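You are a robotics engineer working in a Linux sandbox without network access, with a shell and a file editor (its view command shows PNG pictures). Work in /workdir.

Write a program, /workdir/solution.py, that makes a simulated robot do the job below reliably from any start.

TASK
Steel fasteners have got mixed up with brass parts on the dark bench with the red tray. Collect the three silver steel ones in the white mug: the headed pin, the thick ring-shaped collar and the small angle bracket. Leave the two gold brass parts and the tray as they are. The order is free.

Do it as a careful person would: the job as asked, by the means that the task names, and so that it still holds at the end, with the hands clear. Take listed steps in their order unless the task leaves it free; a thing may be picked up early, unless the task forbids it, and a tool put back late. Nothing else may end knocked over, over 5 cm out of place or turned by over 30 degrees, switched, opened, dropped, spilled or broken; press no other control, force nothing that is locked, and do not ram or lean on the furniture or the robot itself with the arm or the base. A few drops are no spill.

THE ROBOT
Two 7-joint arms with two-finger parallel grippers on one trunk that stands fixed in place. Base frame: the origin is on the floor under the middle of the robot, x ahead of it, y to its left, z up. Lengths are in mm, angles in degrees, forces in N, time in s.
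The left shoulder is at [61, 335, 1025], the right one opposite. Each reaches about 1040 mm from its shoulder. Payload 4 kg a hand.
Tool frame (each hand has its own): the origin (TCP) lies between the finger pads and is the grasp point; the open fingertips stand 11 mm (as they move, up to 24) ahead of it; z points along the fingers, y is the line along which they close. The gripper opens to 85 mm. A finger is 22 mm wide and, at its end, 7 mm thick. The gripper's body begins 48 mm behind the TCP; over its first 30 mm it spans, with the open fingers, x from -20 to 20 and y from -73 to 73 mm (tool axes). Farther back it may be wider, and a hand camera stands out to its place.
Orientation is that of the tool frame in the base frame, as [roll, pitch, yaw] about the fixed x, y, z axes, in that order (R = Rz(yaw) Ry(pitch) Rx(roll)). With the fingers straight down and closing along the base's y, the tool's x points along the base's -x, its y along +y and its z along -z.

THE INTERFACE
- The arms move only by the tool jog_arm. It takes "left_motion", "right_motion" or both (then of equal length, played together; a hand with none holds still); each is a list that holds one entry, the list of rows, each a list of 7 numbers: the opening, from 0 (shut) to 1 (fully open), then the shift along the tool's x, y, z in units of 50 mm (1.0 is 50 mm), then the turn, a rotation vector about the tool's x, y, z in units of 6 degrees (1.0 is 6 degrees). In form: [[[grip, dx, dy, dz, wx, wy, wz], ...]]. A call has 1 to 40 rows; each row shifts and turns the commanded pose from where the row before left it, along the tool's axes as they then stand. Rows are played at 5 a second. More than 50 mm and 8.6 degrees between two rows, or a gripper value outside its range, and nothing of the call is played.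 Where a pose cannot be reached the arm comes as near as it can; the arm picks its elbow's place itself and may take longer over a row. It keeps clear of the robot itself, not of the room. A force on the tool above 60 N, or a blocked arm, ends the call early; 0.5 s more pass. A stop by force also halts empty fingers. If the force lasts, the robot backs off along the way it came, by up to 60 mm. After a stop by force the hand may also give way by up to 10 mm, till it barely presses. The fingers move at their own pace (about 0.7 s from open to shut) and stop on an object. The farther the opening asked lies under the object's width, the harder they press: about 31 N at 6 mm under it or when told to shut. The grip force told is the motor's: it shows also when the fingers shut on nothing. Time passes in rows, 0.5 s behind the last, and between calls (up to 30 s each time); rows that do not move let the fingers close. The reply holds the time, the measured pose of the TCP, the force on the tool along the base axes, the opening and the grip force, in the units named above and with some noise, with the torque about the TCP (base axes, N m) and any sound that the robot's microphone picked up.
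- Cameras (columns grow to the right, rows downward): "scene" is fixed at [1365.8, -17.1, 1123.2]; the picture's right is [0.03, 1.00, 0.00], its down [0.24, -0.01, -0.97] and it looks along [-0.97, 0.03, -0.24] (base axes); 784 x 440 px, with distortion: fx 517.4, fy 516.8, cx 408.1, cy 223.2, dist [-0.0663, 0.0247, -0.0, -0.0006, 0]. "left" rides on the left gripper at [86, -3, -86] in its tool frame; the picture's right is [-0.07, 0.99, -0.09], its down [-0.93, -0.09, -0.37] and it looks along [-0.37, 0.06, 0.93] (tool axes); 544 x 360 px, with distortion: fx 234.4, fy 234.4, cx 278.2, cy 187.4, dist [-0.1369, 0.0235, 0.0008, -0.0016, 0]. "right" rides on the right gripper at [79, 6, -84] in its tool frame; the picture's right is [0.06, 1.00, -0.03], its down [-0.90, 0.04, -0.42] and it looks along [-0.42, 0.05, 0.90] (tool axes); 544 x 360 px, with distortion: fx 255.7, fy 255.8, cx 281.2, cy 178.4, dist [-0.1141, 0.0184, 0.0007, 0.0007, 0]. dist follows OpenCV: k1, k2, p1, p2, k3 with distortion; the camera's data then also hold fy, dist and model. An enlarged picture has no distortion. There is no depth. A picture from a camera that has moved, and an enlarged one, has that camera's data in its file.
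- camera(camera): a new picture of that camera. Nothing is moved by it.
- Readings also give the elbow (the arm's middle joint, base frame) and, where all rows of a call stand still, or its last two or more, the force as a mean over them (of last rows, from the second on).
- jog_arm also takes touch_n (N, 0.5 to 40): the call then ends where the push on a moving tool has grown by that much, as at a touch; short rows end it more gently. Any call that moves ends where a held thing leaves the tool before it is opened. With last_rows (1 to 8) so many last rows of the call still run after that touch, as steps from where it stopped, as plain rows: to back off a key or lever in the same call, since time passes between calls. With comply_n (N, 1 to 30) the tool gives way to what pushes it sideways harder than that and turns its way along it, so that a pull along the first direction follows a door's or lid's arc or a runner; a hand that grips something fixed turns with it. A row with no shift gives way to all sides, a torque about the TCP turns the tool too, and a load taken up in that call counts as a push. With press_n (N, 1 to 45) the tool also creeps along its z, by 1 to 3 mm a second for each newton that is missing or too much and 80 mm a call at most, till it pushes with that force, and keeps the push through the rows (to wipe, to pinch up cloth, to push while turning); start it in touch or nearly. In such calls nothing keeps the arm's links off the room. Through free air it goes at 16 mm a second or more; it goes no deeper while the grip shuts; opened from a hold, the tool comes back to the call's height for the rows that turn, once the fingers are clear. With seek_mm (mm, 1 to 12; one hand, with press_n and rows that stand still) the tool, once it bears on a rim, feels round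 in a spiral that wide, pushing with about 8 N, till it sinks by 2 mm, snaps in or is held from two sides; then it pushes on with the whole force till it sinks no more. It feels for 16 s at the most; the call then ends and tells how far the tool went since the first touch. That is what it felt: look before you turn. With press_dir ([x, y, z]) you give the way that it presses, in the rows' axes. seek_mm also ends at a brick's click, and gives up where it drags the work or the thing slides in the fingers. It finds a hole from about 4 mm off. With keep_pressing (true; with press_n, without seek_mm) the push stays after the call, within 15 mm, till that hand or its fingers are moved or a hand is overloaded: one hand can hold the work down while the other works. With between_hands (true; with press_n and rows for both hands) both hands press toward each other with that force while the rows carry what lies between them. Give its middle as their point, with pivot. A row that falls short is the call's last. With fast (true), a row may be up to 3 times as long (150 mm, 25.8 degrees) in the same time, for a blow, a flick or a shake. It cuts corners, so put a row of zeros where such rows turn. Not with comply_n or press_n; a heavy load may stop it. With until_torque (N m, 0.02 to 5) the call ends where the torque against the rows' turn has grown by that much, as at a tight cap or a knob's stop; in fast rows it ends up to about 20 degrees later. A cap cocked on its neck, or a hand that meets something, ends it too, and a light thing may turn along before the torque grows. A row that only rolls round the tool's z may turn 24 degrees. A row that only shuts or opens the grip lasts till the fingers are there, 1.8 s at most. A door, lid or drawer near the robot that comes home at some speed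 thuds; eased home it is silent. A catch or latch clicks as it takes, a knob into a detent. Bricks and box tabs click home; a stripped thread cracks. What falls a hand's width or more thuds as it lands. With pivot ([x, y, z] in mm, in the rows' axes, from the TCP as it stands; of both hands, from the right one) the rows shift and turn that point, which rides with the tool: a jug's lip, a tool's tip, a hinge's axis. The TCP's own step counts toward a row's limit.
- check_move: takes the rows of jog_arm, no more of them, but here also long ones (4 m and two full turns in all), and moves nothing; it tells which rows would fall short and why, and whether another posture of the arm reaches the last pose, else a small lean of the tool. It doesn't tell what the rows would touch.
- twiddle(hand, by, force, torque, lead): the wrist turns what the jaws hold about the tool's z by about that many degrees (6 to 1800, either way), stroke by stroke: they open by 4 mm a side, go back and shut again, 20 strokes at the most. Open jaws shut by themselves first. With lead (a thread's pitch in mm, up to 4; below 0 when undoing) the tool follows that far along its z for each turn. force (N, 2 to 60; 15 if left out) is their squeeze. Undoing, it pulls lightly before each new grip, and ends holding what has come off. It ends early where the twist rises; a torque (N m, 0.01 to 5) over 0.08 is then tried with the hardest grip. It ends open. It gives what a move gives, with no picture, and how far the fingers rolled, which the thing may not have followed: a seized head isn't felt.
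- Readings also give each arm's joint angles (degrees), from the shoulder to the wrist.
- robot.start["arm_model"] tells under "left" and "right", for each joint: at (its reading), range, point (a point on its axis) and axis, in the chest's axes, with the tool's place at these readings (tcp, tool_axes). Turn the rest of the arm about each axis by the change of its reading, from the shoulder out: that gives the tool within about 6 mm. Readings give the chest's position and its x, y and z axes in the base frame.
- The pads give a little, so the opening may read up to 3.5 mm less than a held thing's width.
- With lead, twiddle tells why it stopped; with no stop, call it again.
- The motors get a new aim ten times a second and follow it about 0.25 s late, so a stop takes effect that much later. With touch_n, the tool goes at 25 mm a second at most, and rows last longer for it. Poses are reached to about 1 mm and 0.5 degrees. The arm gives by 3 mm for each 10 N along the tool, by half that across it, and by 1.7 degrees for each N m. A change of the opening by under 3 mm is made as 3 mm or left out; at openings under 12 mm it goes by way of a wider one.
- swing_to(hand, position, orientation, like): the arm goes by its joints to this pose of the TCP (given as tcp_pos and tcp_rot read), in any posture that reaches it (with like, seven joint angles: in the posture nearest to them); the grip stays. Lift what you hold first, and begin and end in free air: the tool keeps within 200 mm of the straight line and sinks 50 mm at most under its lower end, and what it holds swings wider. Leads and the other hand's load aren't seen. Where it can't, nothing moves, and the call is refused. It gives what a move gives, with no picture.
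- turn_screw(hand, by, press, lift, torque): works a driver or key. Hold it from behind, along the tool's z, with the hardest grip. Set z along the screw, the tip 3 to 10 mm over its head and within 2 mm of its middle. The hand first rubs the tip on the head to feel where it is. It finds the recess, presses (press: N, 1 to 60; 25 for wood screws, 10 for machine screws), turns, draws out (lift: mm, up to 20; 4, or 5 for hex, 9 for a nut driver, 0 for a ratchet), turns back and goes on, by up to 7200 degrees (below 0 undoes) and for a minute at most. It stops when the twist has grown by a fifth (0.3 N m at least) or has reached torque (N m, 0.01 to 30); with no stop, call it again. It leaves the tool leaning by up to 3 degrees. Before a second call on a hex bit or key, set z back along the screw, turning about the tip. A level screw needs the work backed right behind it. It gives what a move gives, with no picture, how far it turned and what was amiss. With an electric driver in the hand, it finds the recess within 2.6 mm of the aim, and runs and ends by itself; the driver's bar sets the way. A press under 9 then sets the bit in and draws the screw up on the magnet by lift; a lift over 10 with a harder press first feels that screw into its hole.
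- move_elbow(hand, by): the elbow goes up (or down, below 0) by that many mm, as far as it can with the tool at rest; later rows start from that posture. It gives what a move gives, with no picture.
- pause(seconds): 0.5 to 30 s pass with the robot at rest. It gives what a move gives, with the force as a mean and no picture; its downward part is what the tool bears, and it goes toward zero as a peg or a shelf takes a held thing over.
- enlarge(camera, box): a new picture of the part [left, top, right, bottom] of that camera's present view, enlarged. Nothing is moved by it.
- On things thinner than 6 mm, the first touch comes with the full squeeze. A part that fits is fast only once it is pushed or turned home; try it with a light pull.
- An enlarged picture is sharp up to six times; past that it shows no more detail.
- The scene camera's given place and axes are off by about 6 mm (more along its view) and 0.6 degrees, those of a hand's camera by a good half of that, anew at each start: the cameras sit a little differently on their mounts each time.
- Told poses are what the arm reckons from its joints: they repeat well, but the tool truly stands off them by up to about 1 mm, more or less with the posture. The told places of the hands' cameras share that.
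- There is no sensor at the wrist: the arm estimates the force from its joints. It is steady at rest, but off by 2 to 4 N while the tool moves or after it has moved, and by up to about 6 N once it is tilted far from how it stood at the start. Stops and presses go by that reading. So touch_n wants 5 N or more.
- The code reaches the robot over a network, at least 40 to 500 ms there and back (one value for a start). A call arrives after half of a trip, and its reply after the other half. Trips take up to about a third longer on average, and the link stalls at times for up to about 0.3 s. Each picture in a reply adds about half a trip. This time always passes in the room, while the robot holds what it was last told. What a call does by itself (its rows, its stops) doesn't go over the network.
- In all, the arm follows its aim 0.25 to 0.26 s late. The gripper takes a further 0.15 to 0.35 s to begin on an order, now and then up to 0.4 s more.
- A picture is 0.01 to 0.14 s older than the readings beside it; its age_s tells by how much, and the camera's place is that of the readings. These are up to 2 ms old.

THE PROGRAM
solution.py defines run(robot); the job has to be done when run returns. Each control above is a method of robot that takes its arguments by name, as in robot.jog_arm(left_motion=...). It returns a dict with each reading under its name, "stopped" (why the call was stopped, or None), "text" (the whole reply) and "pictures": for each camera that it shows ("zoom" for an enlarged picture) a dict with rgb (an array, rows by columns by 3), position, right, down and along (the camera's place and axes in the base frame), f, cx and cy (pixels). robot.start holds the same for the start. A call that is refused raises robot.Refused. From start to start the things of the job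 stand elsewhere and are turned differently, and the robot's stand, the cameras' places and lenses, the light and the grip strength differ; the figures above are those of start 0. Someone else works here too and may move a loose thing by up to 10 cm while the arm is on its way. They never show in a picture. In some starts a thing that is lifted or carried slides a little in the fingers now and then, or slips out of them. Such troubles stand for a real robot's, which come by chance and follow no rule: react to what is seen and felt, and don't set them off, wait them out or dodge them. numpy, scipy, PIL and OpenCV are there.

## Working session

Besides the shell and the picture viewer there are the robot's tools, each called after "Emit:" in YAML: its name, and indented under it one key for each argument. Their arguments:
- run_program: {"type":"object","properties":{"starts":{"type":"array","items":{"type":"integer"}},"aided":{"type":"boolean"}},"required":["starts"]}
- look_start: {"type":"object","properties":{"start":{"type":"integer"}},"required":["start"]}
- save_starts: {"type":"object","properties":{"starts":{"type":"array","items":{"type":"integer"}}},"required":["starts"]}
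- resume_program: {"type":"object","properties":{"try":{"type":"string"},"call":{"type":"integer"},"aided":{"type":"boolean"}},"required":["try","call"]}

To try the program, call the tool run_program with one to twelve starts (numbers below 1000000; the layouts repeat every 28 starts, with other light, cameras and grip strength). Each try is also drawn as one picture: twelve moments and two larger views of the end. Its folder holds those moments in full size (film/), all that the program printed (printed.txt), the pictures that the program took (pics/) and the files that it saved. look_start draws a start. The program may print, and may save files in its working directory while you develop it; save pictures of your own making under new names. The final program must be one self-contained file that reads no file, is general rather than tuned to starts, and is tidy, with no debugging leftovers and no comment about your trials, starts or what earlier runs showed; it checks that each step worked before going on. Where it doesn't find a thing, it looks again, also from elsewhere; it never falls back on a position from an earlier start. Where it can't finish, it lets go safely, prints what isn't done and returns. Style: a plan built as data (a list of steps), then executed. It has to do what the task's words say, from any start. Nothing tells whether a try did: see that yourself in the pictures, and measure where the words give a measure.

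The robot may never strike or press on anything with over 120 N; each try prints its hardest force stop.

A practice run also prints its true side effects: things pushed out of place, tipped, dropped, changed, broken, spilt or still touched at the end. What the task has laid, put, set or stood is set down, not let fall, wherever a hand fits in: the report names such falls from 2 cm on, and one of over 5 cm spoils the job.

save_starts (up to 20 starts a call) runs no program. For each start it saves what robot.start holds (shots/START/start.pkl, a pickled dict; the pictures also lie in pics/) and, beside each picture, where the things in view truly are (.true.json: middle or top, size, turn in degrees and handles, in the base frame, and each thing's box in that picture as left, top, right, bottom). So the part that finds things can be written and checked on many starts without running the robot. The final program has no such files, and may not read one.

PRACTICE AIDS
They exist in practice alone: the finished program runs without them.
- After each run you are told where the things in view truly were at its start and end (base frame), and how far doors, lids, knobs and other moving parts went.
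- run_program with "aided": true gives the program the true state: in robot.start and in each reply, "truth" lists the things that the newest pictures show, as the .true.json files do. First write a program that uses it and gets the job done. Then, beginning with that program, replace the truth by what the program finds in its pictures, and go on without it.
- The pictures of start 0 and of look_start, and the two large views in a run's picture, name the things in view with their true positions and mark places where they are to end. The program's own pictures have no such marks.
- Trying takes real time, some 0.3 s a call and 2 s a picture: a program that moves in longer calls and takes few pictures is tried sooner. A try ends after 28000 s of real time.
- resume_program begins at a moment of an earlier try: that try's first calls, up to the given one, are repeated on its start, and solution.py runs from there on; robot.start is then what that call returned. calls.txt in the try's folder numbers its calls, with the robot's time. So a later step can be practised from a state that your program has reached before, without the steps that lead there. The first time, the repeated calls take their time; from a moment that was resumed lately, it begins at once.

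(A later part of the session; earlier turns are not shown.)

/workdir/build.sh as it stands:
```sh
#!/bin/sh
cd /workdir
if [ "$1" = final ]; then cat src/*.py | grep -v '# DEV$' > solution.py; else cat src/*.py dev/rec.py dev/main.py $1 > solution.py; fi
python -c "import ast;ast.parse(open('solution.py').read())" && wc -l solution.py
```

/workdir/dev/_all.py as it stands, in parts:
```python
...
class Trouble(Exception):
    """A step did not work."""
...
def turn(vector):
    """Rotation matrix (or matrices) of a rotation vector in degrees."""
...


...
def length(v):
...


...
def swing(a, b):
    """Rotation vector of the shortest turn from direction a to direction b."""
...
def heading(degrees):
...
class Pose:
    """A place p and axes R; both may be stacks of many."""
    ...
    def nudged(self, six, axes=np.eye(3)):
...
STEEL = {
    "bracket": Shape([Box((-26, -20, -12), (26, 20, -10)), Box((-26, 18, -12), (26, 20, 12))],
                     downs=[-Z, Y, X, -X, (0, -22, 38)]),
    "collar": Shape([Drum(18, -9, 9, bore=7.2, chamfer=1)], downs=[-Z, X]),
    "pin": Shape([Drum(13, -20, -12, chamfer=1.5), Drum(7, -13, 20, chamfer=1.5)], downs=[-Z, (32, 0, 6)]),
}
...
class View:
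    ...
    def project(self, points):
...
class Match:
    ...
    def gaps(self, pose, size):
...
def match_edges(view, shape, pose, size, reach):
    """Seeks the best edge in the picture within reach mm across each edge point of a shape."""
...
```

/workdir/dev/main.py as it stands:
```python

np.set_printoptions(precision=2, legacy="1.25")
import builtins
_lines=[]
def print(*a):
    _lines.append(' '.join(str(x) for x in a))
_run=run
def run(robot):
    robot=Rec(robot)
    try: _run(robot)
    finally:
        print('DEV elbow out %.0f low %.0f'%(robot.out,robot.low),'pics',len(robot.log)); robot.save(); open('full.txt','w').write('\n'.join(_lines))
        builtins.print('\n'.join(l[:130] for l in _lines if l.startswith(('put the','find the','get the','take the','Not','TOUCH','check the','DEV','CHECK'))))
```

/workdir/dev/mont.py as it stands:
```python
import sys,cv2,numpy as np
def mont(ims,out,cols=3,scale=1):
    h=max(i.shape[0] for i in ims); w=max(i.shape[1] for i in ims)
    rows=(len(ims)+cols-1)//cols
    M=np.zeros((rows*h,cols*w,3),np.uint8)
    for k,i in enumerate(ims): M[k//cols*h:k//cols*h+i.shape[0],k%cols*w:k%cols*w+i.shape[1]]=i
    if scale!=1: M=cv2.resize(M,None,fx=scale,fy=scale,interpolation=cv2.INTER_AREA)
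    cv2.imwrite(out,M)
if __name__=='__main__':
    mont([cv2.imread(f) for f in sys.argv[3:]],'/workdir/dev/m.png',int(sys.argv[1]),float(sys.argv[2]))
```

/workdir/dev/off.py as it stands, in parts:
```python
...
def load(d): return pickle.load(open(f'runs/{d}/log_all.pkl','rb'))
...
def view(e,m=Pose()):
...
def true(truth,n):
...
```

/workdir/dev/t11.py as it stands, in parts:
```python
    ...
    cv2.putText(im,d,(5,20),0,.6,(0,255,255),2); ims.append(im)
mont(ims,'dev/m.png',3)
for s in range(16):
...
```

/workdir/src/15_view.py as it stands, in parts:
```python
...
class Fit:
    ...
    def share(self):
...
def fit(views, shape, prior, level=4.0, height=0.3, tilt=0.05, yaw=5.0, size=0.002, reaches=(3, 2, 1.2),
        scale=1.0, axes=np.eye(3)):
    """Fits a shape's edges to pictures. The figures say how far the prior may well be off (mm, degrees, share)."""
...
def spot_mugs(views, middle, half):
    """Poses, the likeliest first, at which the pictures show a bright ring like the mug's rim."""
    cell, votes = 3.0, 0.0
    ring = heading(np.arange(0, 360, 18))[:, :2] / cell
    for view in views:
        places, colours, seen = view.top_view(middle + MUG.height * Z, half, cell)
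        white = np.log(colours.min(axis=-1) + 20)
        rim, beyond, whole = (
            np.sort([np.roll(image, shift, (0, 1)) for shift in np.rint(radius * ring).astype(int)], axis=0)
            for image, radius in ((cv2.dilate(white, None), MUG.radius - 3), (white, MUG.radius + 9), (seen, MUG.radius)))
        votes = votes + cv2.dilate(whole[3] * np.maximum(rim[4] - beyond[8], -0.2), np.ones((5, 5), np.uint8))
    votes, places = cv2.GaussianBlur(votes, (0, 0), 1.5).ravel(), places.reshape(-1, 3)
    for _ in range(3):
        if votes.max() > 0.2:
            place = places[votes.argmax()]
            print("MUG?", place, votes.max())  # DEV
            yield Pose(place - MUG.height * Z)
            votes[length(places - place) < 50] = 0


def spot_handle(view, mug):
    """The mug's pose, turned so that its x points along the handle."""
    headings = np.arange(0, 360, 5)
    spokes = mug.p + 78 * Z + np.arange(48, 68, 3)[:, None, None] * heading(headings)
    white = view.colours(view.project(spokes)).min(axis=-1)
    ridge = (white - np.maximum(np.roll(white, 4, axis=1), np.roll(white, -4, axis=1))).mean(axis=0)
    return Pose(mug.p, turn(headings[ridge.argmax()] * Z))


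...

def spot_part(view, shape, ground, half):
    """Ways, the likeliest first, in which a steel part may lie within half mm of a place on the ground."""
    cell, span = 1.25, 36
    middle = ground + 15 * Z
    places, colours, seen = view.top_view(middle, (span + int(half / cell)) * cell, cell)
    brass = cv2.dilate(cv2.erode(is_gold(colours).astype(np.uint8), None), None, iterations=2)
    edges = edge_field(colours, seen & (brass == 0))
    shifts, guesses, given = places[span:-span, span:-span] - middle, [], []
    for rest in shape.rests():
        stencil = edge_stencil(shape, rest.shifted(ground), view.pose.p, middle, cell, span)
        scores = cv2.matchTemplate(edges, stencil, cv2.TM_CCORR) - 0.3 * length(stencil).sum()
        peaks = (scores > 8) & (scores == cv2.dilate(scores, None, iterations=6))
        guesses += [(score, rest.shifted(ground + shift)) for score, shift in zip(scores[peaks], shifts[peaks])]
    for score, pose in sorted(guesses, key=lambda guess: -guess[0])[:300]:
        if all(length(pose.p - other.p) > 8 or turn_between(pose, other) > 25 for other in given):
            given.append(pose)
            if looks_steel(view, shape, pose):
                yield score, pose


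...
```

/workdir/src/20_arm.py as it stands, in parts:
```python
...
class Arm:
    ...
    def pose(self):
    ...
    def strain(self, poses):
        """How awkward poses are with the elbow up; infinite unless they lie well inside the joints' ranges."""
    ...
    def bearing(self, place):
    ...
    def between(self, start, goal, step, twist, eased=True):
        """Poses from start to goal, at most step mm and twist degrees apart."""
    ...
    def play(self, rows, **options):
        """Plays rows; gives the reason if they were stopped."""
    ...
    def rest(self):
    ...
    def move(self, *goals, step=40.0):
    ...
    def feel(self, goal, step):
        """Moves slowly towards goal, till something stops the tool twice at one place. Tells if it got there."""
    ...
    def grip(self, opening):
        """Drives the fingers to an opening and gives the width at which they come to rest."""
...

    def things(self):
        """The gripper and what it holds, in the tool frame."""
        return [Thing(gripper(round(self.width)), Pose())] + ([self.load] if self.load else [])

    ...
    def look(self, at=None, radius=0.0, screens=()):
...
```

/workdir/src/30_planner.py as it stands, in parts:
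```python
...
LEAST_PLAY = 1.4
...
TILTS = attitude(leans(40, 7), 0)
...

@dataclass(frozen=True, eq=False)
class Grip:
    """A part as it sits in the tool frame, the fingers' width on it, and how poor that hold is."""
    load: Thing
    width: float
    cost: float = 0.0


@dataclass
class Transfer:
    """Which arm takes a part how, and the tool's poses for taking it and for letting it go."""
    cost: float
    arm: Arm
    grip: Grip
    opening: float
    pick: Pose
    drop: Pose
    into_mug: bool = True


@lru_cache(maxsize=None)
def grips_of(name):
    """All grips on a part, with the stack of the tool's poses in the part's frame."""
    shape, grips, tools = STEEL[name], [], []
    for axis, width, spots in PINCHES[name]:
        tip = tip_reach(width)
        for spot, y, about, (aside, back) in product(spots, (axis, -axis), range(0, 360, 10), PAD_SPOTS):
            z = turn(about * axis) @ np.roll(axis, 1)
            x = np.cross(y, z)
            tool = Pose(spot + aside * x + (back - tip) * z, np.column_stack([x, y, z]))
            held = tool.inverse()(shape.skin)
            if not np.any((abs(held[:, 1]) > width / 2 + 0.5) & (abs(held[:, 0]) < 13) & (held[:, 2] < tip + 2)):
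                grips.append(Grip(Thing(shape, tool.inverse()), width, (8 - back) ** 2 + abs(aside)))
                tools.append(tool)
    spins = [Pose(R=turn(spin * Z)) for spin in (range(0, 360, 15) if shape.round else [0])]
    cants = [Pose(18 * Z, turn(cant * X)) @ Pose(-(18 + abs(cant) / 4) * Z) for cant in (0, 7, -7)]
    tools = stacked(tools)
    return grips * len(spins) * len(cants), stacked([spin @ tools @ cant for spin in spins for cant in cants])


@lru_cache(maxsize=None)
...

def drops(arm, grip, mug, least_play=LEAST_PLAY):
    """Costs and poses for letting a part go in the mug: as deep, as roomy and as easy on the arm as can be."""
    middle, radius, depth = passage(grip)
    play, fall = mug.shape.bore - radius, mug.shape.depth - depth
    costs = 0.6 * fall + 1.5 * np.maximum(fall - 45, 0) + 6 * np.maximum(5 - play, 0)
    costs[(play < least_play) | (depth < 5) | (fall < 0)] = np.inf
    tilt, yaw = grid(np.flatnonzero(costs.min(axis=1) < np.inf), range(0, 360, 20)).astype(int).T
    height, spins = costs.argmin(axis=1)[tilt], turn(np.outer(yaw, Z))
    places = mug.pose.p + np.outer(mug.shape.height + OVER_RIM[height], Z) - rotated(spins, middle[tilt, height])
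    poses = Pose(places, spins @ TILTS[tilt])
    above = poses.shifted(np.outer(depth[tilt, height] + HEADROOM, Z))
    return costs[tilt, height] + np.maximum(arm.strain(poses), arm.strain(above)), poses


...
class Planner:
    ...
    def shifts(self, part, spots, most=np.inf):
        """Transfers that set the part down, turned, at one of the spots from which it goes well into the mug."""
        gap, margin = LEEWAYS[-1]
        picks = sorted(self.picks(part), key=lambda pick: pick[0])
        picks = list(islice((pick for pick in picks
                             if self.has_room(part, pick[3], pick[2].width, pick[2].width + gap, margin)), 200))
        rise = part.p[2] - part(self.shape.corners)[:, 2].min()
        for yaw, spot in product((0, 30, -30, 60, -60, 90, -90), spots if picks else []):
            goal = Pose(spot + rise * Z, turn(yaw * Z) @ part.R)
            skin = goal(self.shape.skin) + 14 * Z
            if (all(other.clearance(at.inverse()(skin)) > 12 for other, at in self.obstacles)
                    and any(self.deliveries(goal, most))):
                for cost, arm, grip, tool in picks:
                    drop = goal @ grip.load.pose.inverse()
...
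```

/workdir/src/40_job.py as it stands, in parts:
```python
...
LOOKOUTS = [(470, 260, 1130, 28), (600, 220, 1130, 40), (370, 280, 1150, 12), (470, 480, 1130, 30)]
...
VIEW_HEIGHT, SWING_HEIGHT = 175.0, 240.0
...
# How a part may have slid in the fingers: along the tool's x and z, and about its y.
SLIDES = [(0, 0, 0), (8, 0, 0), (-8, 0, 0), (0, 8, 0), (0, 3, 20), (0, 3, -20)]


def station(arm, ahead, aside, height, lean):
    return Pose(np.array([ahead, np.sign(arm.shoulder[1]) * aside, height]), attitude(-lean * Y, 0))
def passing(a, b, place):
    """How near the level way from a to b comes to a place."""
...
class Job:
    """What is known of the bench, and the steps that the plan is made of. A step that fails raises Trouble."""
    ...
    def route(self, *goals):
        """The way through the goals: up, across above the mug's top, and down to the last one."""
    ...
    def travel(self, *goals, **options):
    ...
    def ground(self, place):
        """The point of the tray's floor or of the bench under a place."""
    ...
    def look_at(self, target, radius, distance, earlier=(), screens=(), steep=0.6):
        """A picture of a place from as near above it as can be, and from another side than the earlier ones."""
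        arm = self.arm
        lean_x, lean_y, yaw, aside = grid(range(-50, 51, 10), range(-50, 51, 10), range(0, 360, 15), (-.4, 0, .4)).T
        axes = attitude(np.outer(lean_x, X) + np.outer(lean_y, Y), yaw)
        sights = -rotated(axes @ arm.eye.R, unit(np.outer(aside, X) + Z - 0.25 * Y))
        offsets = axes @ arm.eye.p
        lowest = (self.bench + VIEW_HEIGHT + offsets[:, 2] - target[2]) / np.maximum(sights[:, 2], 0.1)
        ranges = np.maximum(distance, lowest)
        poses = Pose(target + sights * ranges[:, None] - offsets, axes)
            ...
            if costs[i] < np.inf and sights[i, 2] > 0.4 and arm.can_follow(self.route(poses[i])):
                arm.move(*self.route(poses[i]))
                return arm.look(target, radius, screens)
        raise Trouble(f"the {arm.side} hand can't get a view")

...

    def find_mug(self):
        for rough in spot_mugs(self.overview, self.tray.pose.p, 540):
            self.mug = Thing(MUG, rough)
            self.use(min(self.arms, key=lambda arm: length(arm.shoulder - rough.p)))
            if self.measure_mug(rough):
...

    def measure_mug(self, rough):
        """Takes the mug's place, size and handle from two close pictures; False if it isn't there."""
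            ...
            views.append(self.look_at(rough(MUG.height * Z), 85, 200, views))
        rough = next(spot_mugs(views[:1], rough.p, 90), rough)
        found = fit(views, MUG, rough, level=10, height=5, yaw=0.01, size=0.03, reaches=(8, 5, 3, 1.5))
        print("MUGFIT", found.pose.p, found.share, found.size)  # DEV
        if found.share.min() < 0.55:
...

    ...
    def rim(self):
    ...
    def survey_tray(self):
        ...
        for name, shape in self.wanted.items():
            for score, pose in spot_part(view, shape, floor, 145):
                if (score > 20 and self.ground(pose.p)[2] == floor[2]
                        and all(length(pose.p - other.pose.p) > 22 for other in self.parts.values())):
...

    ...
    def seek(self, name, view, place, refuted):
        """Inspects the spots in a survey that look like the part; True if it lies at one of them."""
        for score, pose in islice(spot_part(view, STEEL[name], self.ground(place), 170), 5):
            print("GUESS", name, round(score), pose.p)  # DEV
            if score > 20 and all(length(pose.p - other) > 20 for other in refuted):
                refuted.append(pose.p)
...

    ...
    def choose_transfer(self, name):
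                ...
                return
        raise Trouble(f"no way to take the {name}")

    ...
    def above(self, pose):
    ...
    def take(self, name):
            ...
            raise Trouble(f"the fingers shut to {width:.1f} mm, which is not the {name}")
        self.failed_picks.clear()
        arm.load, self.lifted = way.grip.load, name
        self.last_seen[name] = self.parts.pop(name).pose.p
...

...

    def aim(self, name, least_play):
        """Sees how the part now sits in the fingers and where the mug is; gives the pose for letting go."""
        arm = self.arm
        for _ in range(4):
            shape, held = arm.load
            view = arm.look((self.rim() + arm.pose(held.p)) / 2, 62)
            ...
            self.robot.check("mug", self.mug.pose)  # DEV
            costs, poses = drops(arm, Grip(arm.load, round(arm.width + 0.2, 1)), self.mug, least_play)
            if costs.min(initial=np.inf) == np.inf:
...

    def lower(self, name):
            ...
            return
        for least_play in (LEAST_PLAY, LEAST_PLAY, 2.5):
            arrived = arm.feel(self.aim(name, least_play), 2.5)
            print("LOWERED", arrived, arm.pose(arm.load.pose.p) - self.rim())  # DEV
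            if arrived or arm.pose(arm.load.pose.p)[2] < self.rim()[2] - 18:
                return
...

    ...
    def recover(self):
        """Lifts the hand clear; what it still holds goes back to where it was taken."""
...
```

```bash
cd /workdir && python - <<'E'
def sub(p,a,b):
    s=open(p).read(); assert s.count(a)==1,(p,a,s.count(a)); open(p,'w').write(s.replace(a,b))
P='src/30_planner.py'; J='src/40_job.py'; A='src/20_arm.py'
sub(P,'''def drops(arm, grip, mug, least_play=LEAST_PLAY):
    """Costs and poses for letting a part go in the mug: as deep, as roomy and as easy on the arm as can be."""''',
'''def drops(arm, grip, mug, aside=0 * X):
    """Costs and poses for letting a part go in the mug: as deep, as roomy and as easy on the arm as can be.
    aside: the direction in which it goes off the mug's middle, as far as there is room."""''')
sub(P,"(play < least_play)","(play < LEAST_PLAY)")
sub(P,"    poses = Pose(places, spins @ TILTS[tilt])","    poses = Pose(places + np.outer(np.maximum(play[tilt, height] - 3, 0), aside), spins @ TILTS[tilt])")
sub(P,'''        rise = part.p[2] - part(self.shape.corners)[:, 2].min()
''','''        tilt = swing(part.R[:, 2], Z)
        axes = turn(tilt) @ part.R if length(tilt) < 45 else part.R
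        rise = -(self.shape.corners @ axes[2]).min()
''')
sub(P,"turn(yaw * Z) @ part.R)","turn(yaw * Z) @ axes)")

sub(J,'''SLIDES = [(0, 0, 0), (8, 0, 0), (-8, 0, 0), (0, 8, 0), (0, 3, 20), (0, 3, -20)]
''','''SLIDES = [(0, 0, 0), (8, 0, 0), (-8, 0, 0), (0, 8, 0), (0, 3, 20), (0, 3, -20)]
# Tries at lowering a part: to which side of the mug, and how far under the rim its middle has to come to rest.
LOWERINGS = [(0 * X, 14), (heading(0), 14), (heading(120), 12), (heading(240), 10), (0 * X, 2)]
''')
sub(J,"def aim(self, name, least_play):","def aim(self, name, aside):")
sub(J,"self.mug, least_play)","self.mug, aside)")
sub(J,'''        for least_play in (LEAST_PLAY, LEAST_PLAY, 2.5):
            arrived = arm.feel(self.aim(name, least_play), 2.5)''','''        for aside, depth in LOWERINGS:
            arrived = arm.feel(self.aim(name, aside), 2.5)''')
sub(J,"< self.rim()[2] - 18:","< self.rim()[2] - depth:")
sub(J,'''    def find_mug(self):
        for rough in spot_mugs(self.overview, self.tray.pose.p, 540):
            self.mug = Thing(MUG, rough)
''','''    def find_mug(self):
        for rough in list(filter(self.looks_like_mug, spot_mugs(self.overview, self.tray.pose.p, 540))):
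            self.mug = Thing(MUG, rough)
''')
sub(J,'''    def measure_mug(self, rough):''','''    def looks_like_mug(self, rough):
        """Tests a likely spot on enlarged pictures, before a hand goes there."""
        views = [arm.look(rough(MUG.height * Z), 85) for arm in self.arms]
        print("MUGLIKE", [fit_mug([view], rough).share for view in views])  # DEV
        return any(fit_mug([view], rough).share[0] > 0.5 for view in views)

    def measure_mug(self, rough):''')
sub(J,'''        rough = next(spot_mugs(views[:1], rough.p, 90), rough)
        found = fit(views, MUG, rough, level=10, height=5, yaw=0.01, size=0.03, reaches=(8, 5, 3, 1.5))
''','''        found = fit_mug(views, rough)
''')
sub('src/15_view.py','''def spot_handle(view, mug):''','''def fit_mug(views, rough):
    rough = next(spot_mugs(views[:1], rough.p, 90), rough)
    return fit(views, MUG, rough, level=10, height=5, yaw=0.01, size=0.03, reaches=(8, 5, 3, 1.5))


def spot_handle(view, mug):''')
sub('src/15_view.py','''    for _ in range(3):
        if votes.max() > 0.2:''','''    for _ in range(4):
        if votes.max() > 0.2:''')
sub(J,'''        """A picture of a place from as near above it as can be, and from another side than the earlier ones."""
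        arm = self.arm
''','''        """A picture of a place from as near above it as can be, and from another side than the earlier ones.
        The farther the place lies from the tray and the mug, the higher the hand stays."""
        arm = self.arm
        height = self.bench + VIEW_HEIGHT + np.clip(passing(self.tray.pose.p, self.mug.pose.p, target) - 100, 0, 80)
''')
sub(J,"lowest = (self.bench + VIEW_HEIGHT + offsets[:, 2]","lowest = (height + offsets[:, 2]")
sub(J,'''                arm.move(*self.route(poses[i]))
''','''                arm.move(*self.route(poses[i]))
                arm.raise_elbow()
''')
sub(A,'''    def things(self):''','''    def raise_elbow(self):
        """Brings the elbow back up if it has wandered out to the side."""
        wrist = self.pose(-self.links[2] * Z)
        if abs(dot(self.reply[self.side + "_elbow"] - self.shoulder, heading(self.bearing(wrist) + 90))) > 90:
            before = self.reply[self.side + "_elbow"]  # DEV
            with suppress(self.robot.Refused):
                self.reply = self.robot.move_elbow(hand=self.side, by=100)
            print("ELBOW", before, self.reply[self.side + "_elbow"], self.reply["text"][:100], dot(self.reply[self.side + "_elbow"] - self.shoulder, heading(self.bearing(wrist) + 90)))  # DEV

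    def things(self):''')
sub(J,'''        raise Trouble(f"no way to take the {name}")''','''        self.failed_picks.clear()
        raise Trouble(f"no way to take the {name}")''')
sub(J,"if (score > 20 and self.ground","if (self.ground")
sub(J,"if score > 20 and all(","if all(")
sub('src/15_view.py',"peaks = (scores > 8)","peaks = (scores > least)")
sub('src/15_view.py',"def spot_part(view, shape, ground, half):","def spot_part(view, shape, ground, half, least=8):")
sub(J,"spot_part(view, shape, floor, 145)","spot_part(view, shape, floor, 145, 13)")
sub(J,"self.ground(place), 170), 5)","self.ground(place), 170, 13), 5)")
s=open(J).read()
s=s[:s.index("@dataclass\nclass Task:")]+'''@dataclass
class Task:
    """Steps that are tried again from the first when one of them fails."""
    title: str
    steps: list
    tries: int
    part: str = ""


def make_plan():
    steps = [Job.check_mug, Job.find_part, Job.choose_transfer, Job.reach_for, Job.take, Job.carry,
             Job.lower, Job.let_go, Job.confirm]
    collect = [Task(f"put the {name} in the mug", steps, 6, name) for name in STEEL]
    return [Task("get the hands ready", [Job.get_ready], 2),
            Task("find the tray and the mug", [Job.look_around, Job.find_tray, Job.find_mug], len(LOOKOUTS)),
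            *collect,
            Task("check the bench", [Job.check_bench], 2),
            *collect,
            Task("take the hands away", [Job.clear_hands], 2)]


def carry_out(job, task):
    for _ in range(task.tries):
        try:
            for step in task.steps:
                if not task.part or task.part in job.wanted:
                    print("--", round(job.robot.last["time_s"]), step.__name__, task.part)  # DEV
                    step(job, *[task.part] * bool(task.part))
            return True
        except Exception as trouble:
            if not isinstance(trouble, Trouble): print("CRASH", traceback.format_exc())  # DEV
            print(f"{task.title}: {trouble}")
            with suppress(Trouble, job.robot.Refused):
                job.recover()
    return False


def run(robot):
    job = Job(robot)
    *tasks, leave = make_plan()
    for task in tasks:
        if not carry_out(job, task) and not task.part:
            print("Not done:", task.title)
            break
    if not carry_out(job, leave):
        print("Not done:", leave.title)
    for name in job.wanted:
        print(f"Not done: the {name} is not in the mug")
    if not job.wanted:
        print("The pin, the collar and the bracket are in the mug.")
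'''
open(J,'w').write(s)
sub('dev/main.py',"'DEV','CHECK'","'DEV','CHECK','CRASH','SCR'")
E
cat > dev/scramble.py <<'E'

# dev harness: lets each part fall once on its way
_carry=Job.carry; _done=set(); _rng=None
def carry(self,name):
    global _rng
    if _rng is None: _rng=np.random.default_rng(int(abs(self.robot.start['left_tcp_pos'][0])*10))
    if name in _done or not self.transfer.into_mug: return _carry(self,name)
    _done.add(name); arm=self.arm
    stops=arm.between(arm.pose,self.above(self.transfer.drop),5,2,eased=False)
    far=[s for s in stops if length((s.p-self.mug.pose.p)[:2])>85 and all(length((s.p-b.pose.p)[:2])>50 for b in self.brass)]
    g=far[_rng.integers(len(far))].nudged(np.r_[0,0,10,_rng.normal(0,10,2),_rng.normal(0,25)])
    if arm.strain(g)==np.inf: g=far[len(far)//2]
    self.travel(g); print('SCR drop',name,g.p.round())
    arm.grip(60); self.last_seen[name]=arm.pose(arm.load.pose.p); arm.load=None
    raise Trouble('test drop')
Job.carry=carry
E
./build.sh dev/scramble.py
```

```text
1539 solution.py
```

Emit:
run_program:
  starts: [39,41,30,31]
  aided: true

```text
start 39: the program ran to its end; ended at 900 s after 596 calls; force stops 0; side effects: none; picture: runs/015_start39/film.png
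truly, at the start (base frame, mm): steel collar middle [303.0, 213.0, 758.0], turned -88.0 degrees; headed pin middle [246.0, 132.0, 769.0], turned -88.0 degrees; angle bracket middle [308.0, 53.0, 761.0], turned -88.0 degrees; mug middle [271.0, -156.0, 793.0], turned -51.0 degrees; piercing punch middle [778.0, 307.0, 865.0], turned 36.0 degrees; piercing punch middle [767.0, 391.0, 865.0], turned -76.0 degrees; hexagon spacer middle [233.0, 46.0, 764.0], turned -88.0 degrees; piercing punch middle [777.0, -205.0, 865.0], turned -143.0 degrees; piercing punch middle [801.0, -156.0, 865.0], turned -133.0 degrees; red press tray middle [276.0, 132.0, 760.0], turned -88.0 degrees; piercing punch middle [766.0, 148.0, 865.0], turned -177.0 degrees; piercing punch middle [770.0, -266.0, 865.0], turned -136.0 degrees; piercing punch middle [841.0, -51.0, 865.0], turned 76.0 degrees; brass bush middle [228.0, 211.0, 761.0], turned -88.0 degrees; piercing punch middle [842.0, 241.0, 865.0], turned -91.0 degrees
truly, at the end (base frame, mm): steel collar middle [259.0, -135.0, 763.0], turned -104.0 degrees; lathe mug top [258.0, -137.0, 752.0], turned -49.0 degrees; headed pin middle [262.0, -128.0, 779.0], turned 9.0 degrees; angle bracket middle [258.0, -137.0, 764.0], turned 177.0 degrees; centre lathe two spindle lever middle [42.0, -808.0, 1092.0], turned to -0.0 degrees (shut 0.0, open 50.0)
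truly, parts that move: centre lathe two spindle lever turns from 0 (shut) to 50 (open) degrees: -0 at the start, -0 to -0 on the way, -0 at the end
find the tray and the mug: the white mug is not in sight
find the tray and the mug: the white mug is not in sight
SCR drop bracket [301. -28. 910.]
put the bracket in the mug: test drop
TOUCH [ 278.9 -137.2  863.2] [ -0.53   0.43 -11.09] [1.1, -1.6, 0.2]
SCR drop collar [295. 132. 898.]
put the collar in the mug: test drop
SCR drop pin [256. -42. 917.]
put the pin in the mug: test drop
CHECK right hand would fall short: row 2 (row 2: the arm would meet the robot's body; short by 20.0 mm and 0.0 degrees; no clear p
put the pin in the mug: the pin is nowhere in sight
CHECK right hand would fall short: row 2 (row 2: the arm would meet the robot's body; short by 19.0 mm and 0.0 degrees; no clear p
put the pin in the mug: the pin is nowhere in sight
CHECK right hand would fall short: row 2 (row 2: the arm would meet the robot's body; short by 21.0 mm and 0.0 degrees; no clear p
put the pin in the mug: the pin is nowhere in sight
CHECK right hand would fall short: row 4 (row 4: the arm would meet the other arm; short by 19.0 mm and 14.0 degrees; no clear pos
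CHECK right hand would fall short: row 2 (row 2: the arm would meet the other arm; short by 14.0 mm and 4.0 degrees; no clear post
CHECK right hand would fall short: row 4 (row 4: the arm would meet the other arm; short by 11.0 mm and 7.0 degrees; no clear post
CHECK right hand would fall short: row 1 (row 1: the arm would meet the other arm; short by 12.0 mm and 1.0 degrees; no clear post
CHECK right hand would fall short: row 2 (row 2: the arm would meet the other arm; short by 103.0 mm and 17.0 degrees; no clear po
CHECK right hand would fall short: row 5, 6 (row 5: the arm would meet the other arm; short by 25.0 mm and 21.0 degrees; another p
DEV elbow out 486 low 1213 pics 170

start 41: the program ran to its end; ended at 610 s after 342 calls; force stops 0; side effects: none; picture: runs/015_start41/film.png
truly, at the start (base frame, mm): steel collar middle [731.0, -170.0, 772.0], turned 88.0 degrees; lathe mug top [672.0, 142.0, 766.0], turned 112.0 degrees; headed pin middle [793.0, -92.0, 783.0], turned 88.0 degrees; angle bracket middle [735.0, -10.0, 775.0], turned 88.0 degrees; piercing punch middle [416.0, 182.0, 878.0], turned 39.0 degrees; piercing punch middle [390.0, 269.0, 878.0], turned 89.0 degrees; piercing punch middle [393.0, 52.0, 878.0], turned -119.0 degrees; piercing punch middle [360.0, -139.0, 878.0], turned 36.0 degrees; piercing punch middle [308.0, 319.0, 878.0], turned 5.0 degrees; piercing punch middle [329.0, -15.0, 878.0], turned 47.0 degrees; piercing punch middle [349.0, -253.0, 878.0], turned 130.0 degrees; piercing punch middle [391.0, -328.0, 878.0], turned -130.0 degrees; mug middle [666.0, 159.0, 806.0], turned 112.0 degrees; piercing punch middle [289.0, -418.0, 878.0], turned 123.0 degrees
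truly, at the end (base frame, mm): steel collar middle [664.0, 159.0, 777.0], turned 5.0 degrees; lathe mug top [671.0, 148.0, 766.0], turned 111.0 degrees; headed pin middle [673.0, 138.0, 795.0], turned 173.0 degrees; angle bracket middle [672.0, 149.0, 778.0], turned -163.0 degrees; piercing punch middle [289.0, -418.0, 878.0], turned 123.0 degrees; piercing punch middle [308.0, 319.0, 878.0], turned 5.0 degrees; piercing punch middle [391.0, -328.0, 878.0], turned -130.0 degrees; piercing punch middle [349.0, -253.0, 878.0], turned 130.0 degrees; piercing punch middle [390.0, 269.0, 878.0], turned 89.0 degrees; piercing punch middle [416.0, 182.0, 878.0], turned 39.0 degrees
SCR drop bracket [702.  14. 915.]
put the bracket in the mug: test drop
TOUCH jam 2.0 4.6
put the bracket in the mug: the bracket is still between the fingers
TOUCH [702.   83.1 822.8] [  0.5    0.1  -29.11] [0.3, 0.4, -1.3]
TOUCH [702.5  83.2 821.4] [  0.     0.   -27.71] [0.1, 0.5, 0.0]
SCR drop collar [691.  39. 916.]
put the collar in the mug: test drop
SCR drop pin [748.  -6. 919.]
put the pin in the mug: test drop
DEV elbow out 432 low 1160 pics 80

start 30: the program ran to its end; ended at 415 s after 266 calls; force stops 0; side effects: none; picture: runs/015_start30/film.png
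truly, at the start (base frame, mm): steel collar middle [462.0, 127.0, 767.0], turned -95.0 degrees; lathe mug top [396.0, -183.0, 761.0], turned 159.0 degrees; headed pin middle [396.0, 52.0, 778.0], turned -95.0 degrees; angle bracket middle [449.0, -32.0, 770.0], turned -95.0 degrees; mug middle [379.0, -177.0, 802.0], turned 159.0 degrees; hexagon spacer middle [374.0, -31.0, 773.0], turned -95.0 degrees; brass bush middle [388.0, 133.0, 770.0], turned -95.0 degrees; red press tray middle [426.0, 50.0, 769.0], turned -95.0 degrees
truly, at the end (base frame, mm): steel collar middle [390.0, -164.0, 781.0], turned -171.0 degrees; lathe mug top [396.0, -183.0, 761.0], turned 159.0 degrees; headed pin middle [393.0, -189.0, 783.0], turned -146.0 degrees; angle bracket middle [396.0, -184.0, 773.0], turned -157.0 degrees
SCR drop bracket [452. -68. 916.]
put the bracket in the mug: test drop
SCR drop collar [438.  22. 907.]
put the collar in the mug: test drop
SCR drop pin [392. -92. 925.]
put the pin in the mug: test drop
TOUCH [ 391.  -185.4  845.9] [-1.59 -0.39 -6.94] [-0.1, -3.0, 0.5]
TOUCH [ 391.  -185.2  845.9] [-1.59 -0.59 -6.94] [-0.6, -2.7, 2.0]
DEV elbow out 397 low 1272 pics 62

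start 31: the program ran to its end; ended at 573 s after 311 calls; force stops 0; side effects: none; picture: runs/015_start31/film.png
truly, at the start (base frame, mm): steel collar middle [805.0, -191.0, 768.0], turned 92.0 degrees; lathe mug top [661.0, 182.0, 762.0], turned -18.0 degrees; headed pin middle [862.0, -109.0, 779.0], turned 92.0 degrees; angle bracket middle [798.0, -31.0, 771.0], turned 92.0 degrees; piercing punch middle [465.0, -188.0, 874.0], turned 47.0 degrees; piercing punch middle [383.0, -278.0, 874.0], turned 62.0 degrees; piercing punch middle [443.0, -72.0, 874.0], turned 98.0 degrees; piercing punch middle [374.0, -27.0, 874.0], turned -125.0 degrees; piercing punch middle [391.0, -369.0, 874.0], turned -102.0 degrees; piercing punch middle [352.0, 165.0, 874.0], turned 112.0 degrees; piercing punch middle [467.0, 279.0, 874.0], turned 63.0 degrees; piercing punch middle [460.0, 68.0, 874.0], turned 75.0 degrees; piercing punch middle [478.0, -425.0, 874.0], turned 139.0 degrees; mug middle [678.0, 176.0, 803.0], turned -18.0 degrees
truly, at the end (base frame, mm): steel collar middle [650.0, 175.0, 771.0], turned 109.0 degrees; lathe mug top [663.0, 183.0, 762.0], turned -18.0 degrees; headed pin middle [663.0, 182.0, 800.0], turned 163.0 degrees; angle bracket middle [664.0, 191.0, 791.0], turned -99.0 degrees; piercing punch middle [391.0, -369.0, 874.0], turned -102.0 degrees; piercing punch middle [478.0, -425.0, 874.0], turned 139.0 degrees; piercing punch middle [383.0, -278.0, 874.0], turned 62.0 degrees; piercing punch middle [467.0, 279.0, 874.0], turned 63.0 degrees; piercing punch middle [352.0, 165.0, 874.0], turned 112.0 degrees; piercing punch middle [465.0, -188.0, 874.0], turned 47.0 degrees
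put the bracket in the mug: it slipped out of the fingers
SCR drop bracket [733.  51. 909.]
put the bracket in the mug: test drop
SCR drop collar [ 772. -117.  908.]
put the collar in the mug: test drop
SCR drop pin [782.   5. 913.]
put the pin in the mug: test drop
DEV elbow out 466 low 1047 pics 74
```

```bash
cd /workdir && grep -n "SCR drop pin" -A400 runs/015_start39/full.txt | grep -v "rival\|CHECK\|ELBOW" | cut -c1-130 | awk 'NR<60'; echo ...; grep -n "choose_transfer pin" -B14 -A25 runs/015_start39/full.txt | tail -42 | cut -c1-200; grep -h ELBOW runs/015*/full.txt | cut -c1-200 | head -8;  grep -h MUGLIKE runs/015*/full.txt
```

```text
228:SCR drop pin [256. -42. 917.]
229-SOUND 366.1 heard: thud
230-put the pin in the mug: test drop
231--- 374 check_mug pin
232-MUGSEEN [ 0.15 -0.12 -0.06] [0.99] [238.]
233--- 378 find_part pin
235-left_tcp_pos: [310.1, 469.8, 1190.2]
236-left_tcp_rot: [-179.9, -0.2, -0.2]
237-left_ft_force: -54.73225867354306
238-SPOT pin 23 [225.96  35.54 762.14]
239-BRASS 2 tray [275.96 133.04 747.29] [0.97]
240-INSPECT pin 1 (34, array([0.51]), 1.004)
243-left_tcp_pos: [310.1, 469.8, 1190.2]
244-left_tcp_rot: [-179.9, -0.2, -0.2]
245-left_ft_force: -46.67687350426611
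246-INSPECT pin 2 (23, array([0.5 , 0.38]), 1.003)
248-INSPECT pin 3 (39, array([0.58, 0.56, 0.45]), 0.996)
250-GUESS pin 17 [218.41  33.21 758.14]
251-INSPECT pin 1 (57, array([0.65]), 0.996)
254-left_tcp_pos: [310.1, 469.8, 1190.2]
255-left_tcp_rot: [-179.9, -0.2, -0.2]
256-left_ft_force: -36.09730314662441
257-INSPECT pin 2 (39, array([0.58, 0.5 ]), 1.01)
259-INSPECT pin 3 (38, array([0.57, 0.51, 0.51]), 0.999)
261-GUESS pin 15 [224.71  36.79 762.14]
262-GUESS pin 14 [203.47   1.57 758.14]
263-INSPECT pin 1 None
264-GUESS pin 13 [192.22 -12.18 758.14]
266-GUESS pin 20 [203.47   2.93 758.14]
267-GUESS pin 13 [ 175.97 -149.57  758.14]
268-INSPECT pin 1 None
269-put the pin in the mug: the pin is nowhere in sight
270--- 472 check_mug pin
271-MUGSEEN [-0.21  0.17  0.02] [0.99] [238.]
272--- 476 find_part pin
274-left_tcp_pos: [310.1, 469.8, 1190.2]
275-left_tcp_rot: [-179.9, -0.2, -0.2]
276-left_ft_force: -52.450254429191844
277-SPOT pin 28 [226.14  35.84 762.14]
278-BRASS 2 tray [276.14 133.34 747.22] [0.98]
279-INSPECT pin 1 (34, array([0.51]), 1.001)
282-left_tcp_pos: [310.1, 469.8, 1190.2]
283-left_tcp_rot: [-179.9, -0.2, -0.2]
284-left_ft_force: -46.964991540541064
285-INSPECT pin 2 (22, array([0.51, 0.36]), 1.003)
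287-INSPECT pin 3 (35, array([0.51, 0.56, 0.45]), 1.001)
289-GUESS pin 16 [218.41  33.21 758.14]
290-INSPECT pin 1 (56, array([0.64]), 1.002)
293-left_tcp_pos: [310.1, 469.8, 1190.2]
294-left_tcp_rot: [-179.9, -0.2, -0.2]
295-left_ft_force: -35.537595667712935
296-INSPECT pin 2 (35, array([0.63, 0.4 ]), 0.997)
298-INSPECT pin 3 (36, array([0.55, 0.48, 0.54]), 0.992)
300-GUESS pin 14 [226.14  35.84 762.14]
301-GUESS pin 16 [219.66  41.96 758.14]
302-GUESS pin 13 [218.64 -12.91 762.14]
303-INSPECT pin 1 None
304-GUESS pin 14 [203.26   1.74 758.14]
305-INSPECT pin 1 None
...
246-INSPECT pin 2 (23, array([0.5 , 0.38]), 1.003)
--
378-INSPECT pin 3 (38, array([0.61, 0.57, 0.4 ]), 0.994)
379-   rival 19
380-GUESS pin 19 [218.41  33.21 758.14]
381-INSPECT pin 1 (57, array([0.65]), 0.999)
382-   rival 0
383-ELBOW [187.1, -160.9, 1389.2] [113.9, -158.1, 1405.0] time_s: 698.6
384-left_tcp_pos: [310.0, 469.9, 1190.1]
385-left_tcp_rot: [-179.9, -0.2, -0.2]
386-left_ft_force: -25.39789420993666
387-INSPECT pin 2 (39, array([0.56, 0.52]), 1.003)
388-   rival 0
389-INSPECT pin 3 (42, array([0.58, 0.53, 0.55]), 1.002)
390-   rival 0
391-   ERR pin [1.66 2.07 0.3 ] yaw -92 tilt 101/100
392:-- 702 choose_transfer pin
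393-WAY pin right 128 True 40 47 [227.74  39.15 779.05   2.37   2.73  -0.    49.05] [ 260.41 -142.46  858.09  -19.73   -7.18    0.     20.  ]
394--- 702 reach_for pin
395-LAST [ 0.26 -0.68 -0.09] [0.63]
396-   ERR pin [1.92 1.39 0.21] yaw -94 tilt 101/100
397--- 744 take pin
398--- 751 carry pin
399--- 754 lower pin
400-HELD pin [-0.57  0.27  1.46] 1.020116750929252 [0.72]
401-   ERR pin [0.53 0.39 0.96] yaw 101 tilt 70/75
402-MUGSEEN [-0.15  0.22  0.05] [0.97] [147.19]
403-   ERR mug [0.46 0.11 1.21] yaw 1 tilt 0/None
404-AIM 91.05819326568991 [ 261.26 -142.03  858.14  -19.73   -7.18    0.     20.  ] 0.24502017006926688 [  0.86   0.17 -35.96]
405-LOWERED True [-1.14 -8.06 -0.54]
406--- 763 let_go pin
407-OPENED 3.758227496016673 53.507593488855946 54.0 -1.7675630612077333 [1.2, -1.2, 0.8]
408--- 775 confirm pin
409-MUGSEEN [-1.1   4.57 -0.04] [0.99] [237.99]
410--- 779 check_bench 
411-GUESS collar 30 [180.56 283.92 769.57]
412-CHECK right hand would fall short: row 4 (row 4: the arm would meet the other arm; short by 19.0 mm and 14.0 degrees; no clear posture reaches the last pose from here; it does with the tool turned
413-CHECK right hand would fall short: row 2 (row 2: the arm would meet the other arm; short by 14.0 mm and 4.0 degrees; no clear posture reaches the last pose from here; it does with the tool turned 
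414-CHECK right hand would fall short: row 4 (row 4: the arm would meet the other arm; short by 11.0 mm and 7.0 degrees; no clear posture reaches the last pose from here; it does with the tool turned 
415-CHECK right hand would fall short: row 1 (row 1: the arm would meet the other arm; short by 12.0 mm and 1.0 degrees; no clear posture reaches the last pose from here; it does with the tool turned 
416-CHECK right hand would fall short: row 2 (row 2: the arm would meet the other arm; short by 103.0 mm and 17.0 degrees; no clear posture reaches the last pose from here)
417-CHECK right hand would fall short: row 5, 6 (row 5: the arm would meet the other arm; short by 25.0 mm and 21.0 degrees; another posture of the arm reaches the last pose)
ELBOW [226.8, -232.1, 1398.2] [212.1, -226.1, 1403.0] time_s: 264.5
ELBOW [296.1, -290.0, 1370.9] [259.0, -245.1, 1386.0] time_s: 268.6
ELBOW [334.0, -165.0, 1298.1] [247.8, -131.0, 1343.7] time_s: 78.9
ELBOW [214.2, -96.8, 1339.0] [171.0, -94.9, 1355.1] time_s: 127.6
ELBOW [257.9, -139.0, 1343.1] [180.0, -118.9, 1368.2] time_s: 137.2
ELBOW [211.9, -96.8, 1341.0] [172.0, -94.9, 1355.0] time_s: 260.2
ELBOW [291.2, -89.9, 1282.0] [241.1, -73.0, 1305.1] time_s: 269.4
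ELBOW [255.9, -30.9, 1247.0] [186.9, -20.1, 1280.0] time_s: 334.3
MUGLIKE [array([0.98]), array([0.98])]
MUGLIKE [array([0.13]), array([0.1])]
MUGLIKE [array([0.98]), array([0.98])]
MUGLIKE [array([0.09]), array([0.16])]
MUGLIKE [array([0.97]), array([0.99])]
MUGLIKE [array([0.03]), array([0.04])]
MUGLIKE [array([0.09]), array([0.99])]
MUGLIKE [array([0.]), array([0.06])]
MUGLIKE [array([0.12]), array([0.1])]
MUGLIKE [array([0.11]), array([0.14])]
MUGLIKE [array([0.02]), array([0.13])]
MUGLIKE [array([0.17]), array([0.])]
MUGLIKE [array([0.05]), array([0.05])]
MUGLIKE [array([0.1]), array([0.19])]
MUGLIKE [array([0.02]), array([0.09])]
MUGLIKE [array([0.08]), array([0.11])]
MUGLIKE [array([0.98]), array([0.99])]
MUGLIKE [array([0.98]), array([0.28])]
MUGLIKE [array([0.08]), array([0.09])]
MUGLIKE [array([0.08]), array([0.02])]
MUGLIKE [array([0.99]), array([0.98])]
MUGLIKE [array([0.09]), array([0.15])]
MUGLIKE [array([0.07]), array([0.27])]
MUGLIKE [array([0.99]), array([0.98])]
```

```bash
cd /workdir && grep -n "SCR drop bracket" -A75 runs/015_start41/full.txt | cut -c1-200
```

```text
52:SCR drop bracket [702.  14. 915.]
53-SOUND 95.6 heard: thud
54-put the bracket in the mug: test drop
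55--- 105 check_mug bracket
56-MUGSEEN [-0.22 -0.18  0.04] [0.98] [238.]
57--- 110 find_part bracket
58-SPOT bracket 67 [ 839.02 -204.22  791.32]
59-SPOT collar 101 [ 730.27 -169.22  774.32]
60-SPOT pin 40 [792.77 -90.47 785.32]
61-BRASS 2 tray [762.77 -90.47 760.92] [0.96]
62-INSPECT bracket 1 None
63-GUESS bracket 119 [724.87  70.93 773.32]
64-INSPECT bracket 1 (178, array([0.95]), 0.983)
65-   rival 135
66-INSPECT bracket 2 (135, array([0.94, 0.79]), 0.994)
67-   rival 83
68-   ERR bracket [ 0.07  0.1  -0.23] yaw 0 tilt 0/0
69--- 131 choose_transfer bracket
70-WAY bracket left 94 True 2 15 [701.57  82.62 795.37  -0.     0.01   0.   -74.94] [657.26 136.35 857.6  -26.31  -9.58   0.    20.  ]
71--- 139 reach_for bracket
72-LAST [ 0.74  0.85 -1.68] [0.89]
73-   ERR bracket [ 0.81  0.96 -1.91] yaw -0 tilt 0/0
74--- 156 take bracket
75--- 162 carry bracket
76--- 168 lower bracket
77-HELD bracket [ 1.06  0.   -0.32] 0.699457167853678 [0.88]
78-   ERR bracket [ 0.17 -0.55 -0.69] yaw 0 tilt 27/28
79-MUGSEEN [ 0.48  0.39 -0.19] [0.96] [156.88]
80-   ERR mug [0.75 0.27 0.66] yaw -2 tilt 0/None
81-AIM 53.57212787563964 [655.17 140.76 863.42 -32.89 -11.97   0.    20.  ] 7.003740517939974 [ -1.73   5.26 -60.18]
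82-LOWERED True [ -2.6    5.75 -22.7 ]
83--- 180 let_go bracket
84-TOUCH jam 2.0 4.6
85-OPENED 1.677735917664009 0.0 2.0 -1.0475520374362632 [-0.1, 0.2, -0.1]
86-put the bracket in the mug: the bracket is still between the fingers
87-TOUCH [702.   83.1 822.8] [  0.5    0.1  -29.11] [0.3, 0.4, -1.3]
88-TOUCH [702.5  83.2 821.4] [  0.     0.   -27.71] [0.1, 0.5, 0.0]
89--- 219 check_mug bracket
90-MUGSEEN [-0.16 -0.47  0.25] [0.94] [238.]
91--- 223 find_part bracket
92-SPOT bracket 68 [695.65  30.   791.32]
93-SPOT collar 112 [ 731.9  -170.    774.32]
94-SPOT pin 40 [793.15 -91.25 785.32]
95-BRASS 2 tray [763.15 -91.25 760.97] [0.96]
96-INSPECT bracket 1 (44, array([0.52]), 0.987)
97-   rival 16
98-INSPECT bracket 2 (3, array([0.55, 0.15]), 1.003)
99-   rival -21
100-INSPECT bracket 3 (3, array([0.31, 0.34, 0.28]), 0.985)
101-GUESS bracket 106 [717.76  72.83 773.32]
102-INSPECT bracket 1 (149, array([0.93]), 0.982)
103-   rival 139
104-INSPECT bracket 2 (184, array([0.93, 0.91]), 0.99)
105-   rival 130
106-   ERR bracket [ 0.42 -0.35  0.02] yaw -0 tilt 0/0
107--- 253 choose_transfer bracket
108-WAY bracket left 80 True 2 15 [698.54  73.26 795.62  -0.     0.     0.   -68.45] [666.98 139.69 857.67 -26.31  -9.58   0.    20.  ]
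109--- 253 reach_for bracket
110-LAST [ 0.27  1.13 -1.24] [0.92]
111-   ERR bracket [ 0.69  0.78 -1.22] yaw -1 tilt 0/0
112--- 266 take bracket
113--- 272 carry bracket
114--- 279 lower bracket
115-HELD bracket [0.52 0.16 0.2 ] 1.1164927338314152 [0.87]
116-   ERR bracket [ 0.03 -0.48 -1.05] yaw -1 tilt 27/28
117-MUGSEEN [ 0.31  0.43 -0.22] [0.97] [157.64]
118-   ERR mug [0.91 0.23 0.69] yaw -2 tilt 0/None
119-AIM 53.549142441309804 [665.23 144.75 863.45 -32.89 -11.97   0.    20.  ] 6.80349672144356 [ -1.27   5.05 -60.25]
120-LOWERED True [ -2.43   6.69 -23.38]
121--- 290 let_go bracket
122-OPENED 11.37630554484343 10.0 10.0 -0.759598717040005 [0.1, -0.1, -0.1]
123--- 297 confirm bracket
124-MUGSEEN [ 0.07 -0.48  0.31] [0.99] [238.]
125--- 300 check_mug collar
126-MUGSEEN [-0.01  0.14  0.07] [0.99] [238.]
127--- 302 find_part collar
```

```bash
cd /workdir && python - <<'E'
import pickle,numpy as np,glob,json
L=pickle.load(open('runs/015_start41/log_all.pkl','rb')); last=None
for i,e in enumerate(L[1:],1):
    for t in e['truth'] or []:
        if t['name']=='lathe mug' and t['top']!=last: last=t['top']; print(i,e['state']['time_s'],e['tag'],last)
S={}
for f in glob.glob('shots/*/pics/*.true.json'):
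    for t in json.load(open(f))['things']: S.setdefault(t['name'],set()).add(tuple(t.get('size',())))
for k,v in S.items(): print(k,v)
E
cat > dev/t17.py <<'E'
from off import *
ims=[]
for run,lo,hi in (('015_start39',378,420),('013_start13',423,470),('015_start30',300,380),('015_start41',480,560),('015_start31',430,520)):
    L=load(run); n=0
    for i,e in enumerate(L[1:],1):
        if 'inspect' in e['tag'] and lo<e['state']['time_s']<hi:
            t=[t for t in e['truth'] if t['name']=='headed pin']
            if not t or t[0]['tilt']<50: continue
            t=t[0]; v=view(e); c=np.array(t['centre']); d=STEEL['pin'].downs[1]
            fs=[fit([v],STEEL['pin'],Pose(c,turn((t['yaw']+a)*Z)@turn(swing(d,-Z))),height=1.5) for a in (90,270)]
            f=max(fs,key=lambda f:f.score); m=match_edges(v,f.shape,f.pose,1,1.2)
            u=v.project(c); 
            im=cv2.resize(v.rgb[...,::-1].astype(np.uint8),None,fx=2,fy=2,interpolation=cv2.INTER_CUBIC)
            good=m.clearness*np.exp(-(m.gaps(f.pose,1)/1.2)**2)
            for p,g in zip(v.project(f.pose(m.points)),good): cv2.circle(im,tuple(np.rint(p*2+.5).astype(int)),1,(0,255,0) if g>.5 else (255,255,0),-1)
            im=cv2.getRectSubPix(im,(300,300),tuple(map(float,u*2))); cv2.putText(im,f"{run[-2:]}:{i} {f.share[0]:.2f} t{t['tilt']}",(5,20),0,.6,(0,255,255),2); ims.append(im); n+=1
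            if n==4: break
mont(ims,'dev/m.png',5,1)
E
Q=1 python dev/t17.py
```

```text
1 10.3 carry_out/get_ready/calibrate [672.0, 142.0, 766.0]
44 354.0 look_into_mug/look_at/look [672.0, 148.0, 766.0]
52 422.7 look_into_mug/look_at/look [671.0, 148.0, 766.0]
steel collar {(36.0, 36.0, 18.0)}
lathe mug {(51.0, 51.0)}
headed pin {(26.0, 26.0, 40.0)}
angle bracket {(52.0, 40.0, 24.0)}
piercing punch {(24.0, 23.0, 68.0)}
mug {(116.0, 78.0, 95.0)}
red press tray {(260.0, 180.0, 30.0)}
brass bush {(24.0, 24.0, 24.0)}
hexagon spacer {(23.0, 20.0, 30.0)}
```

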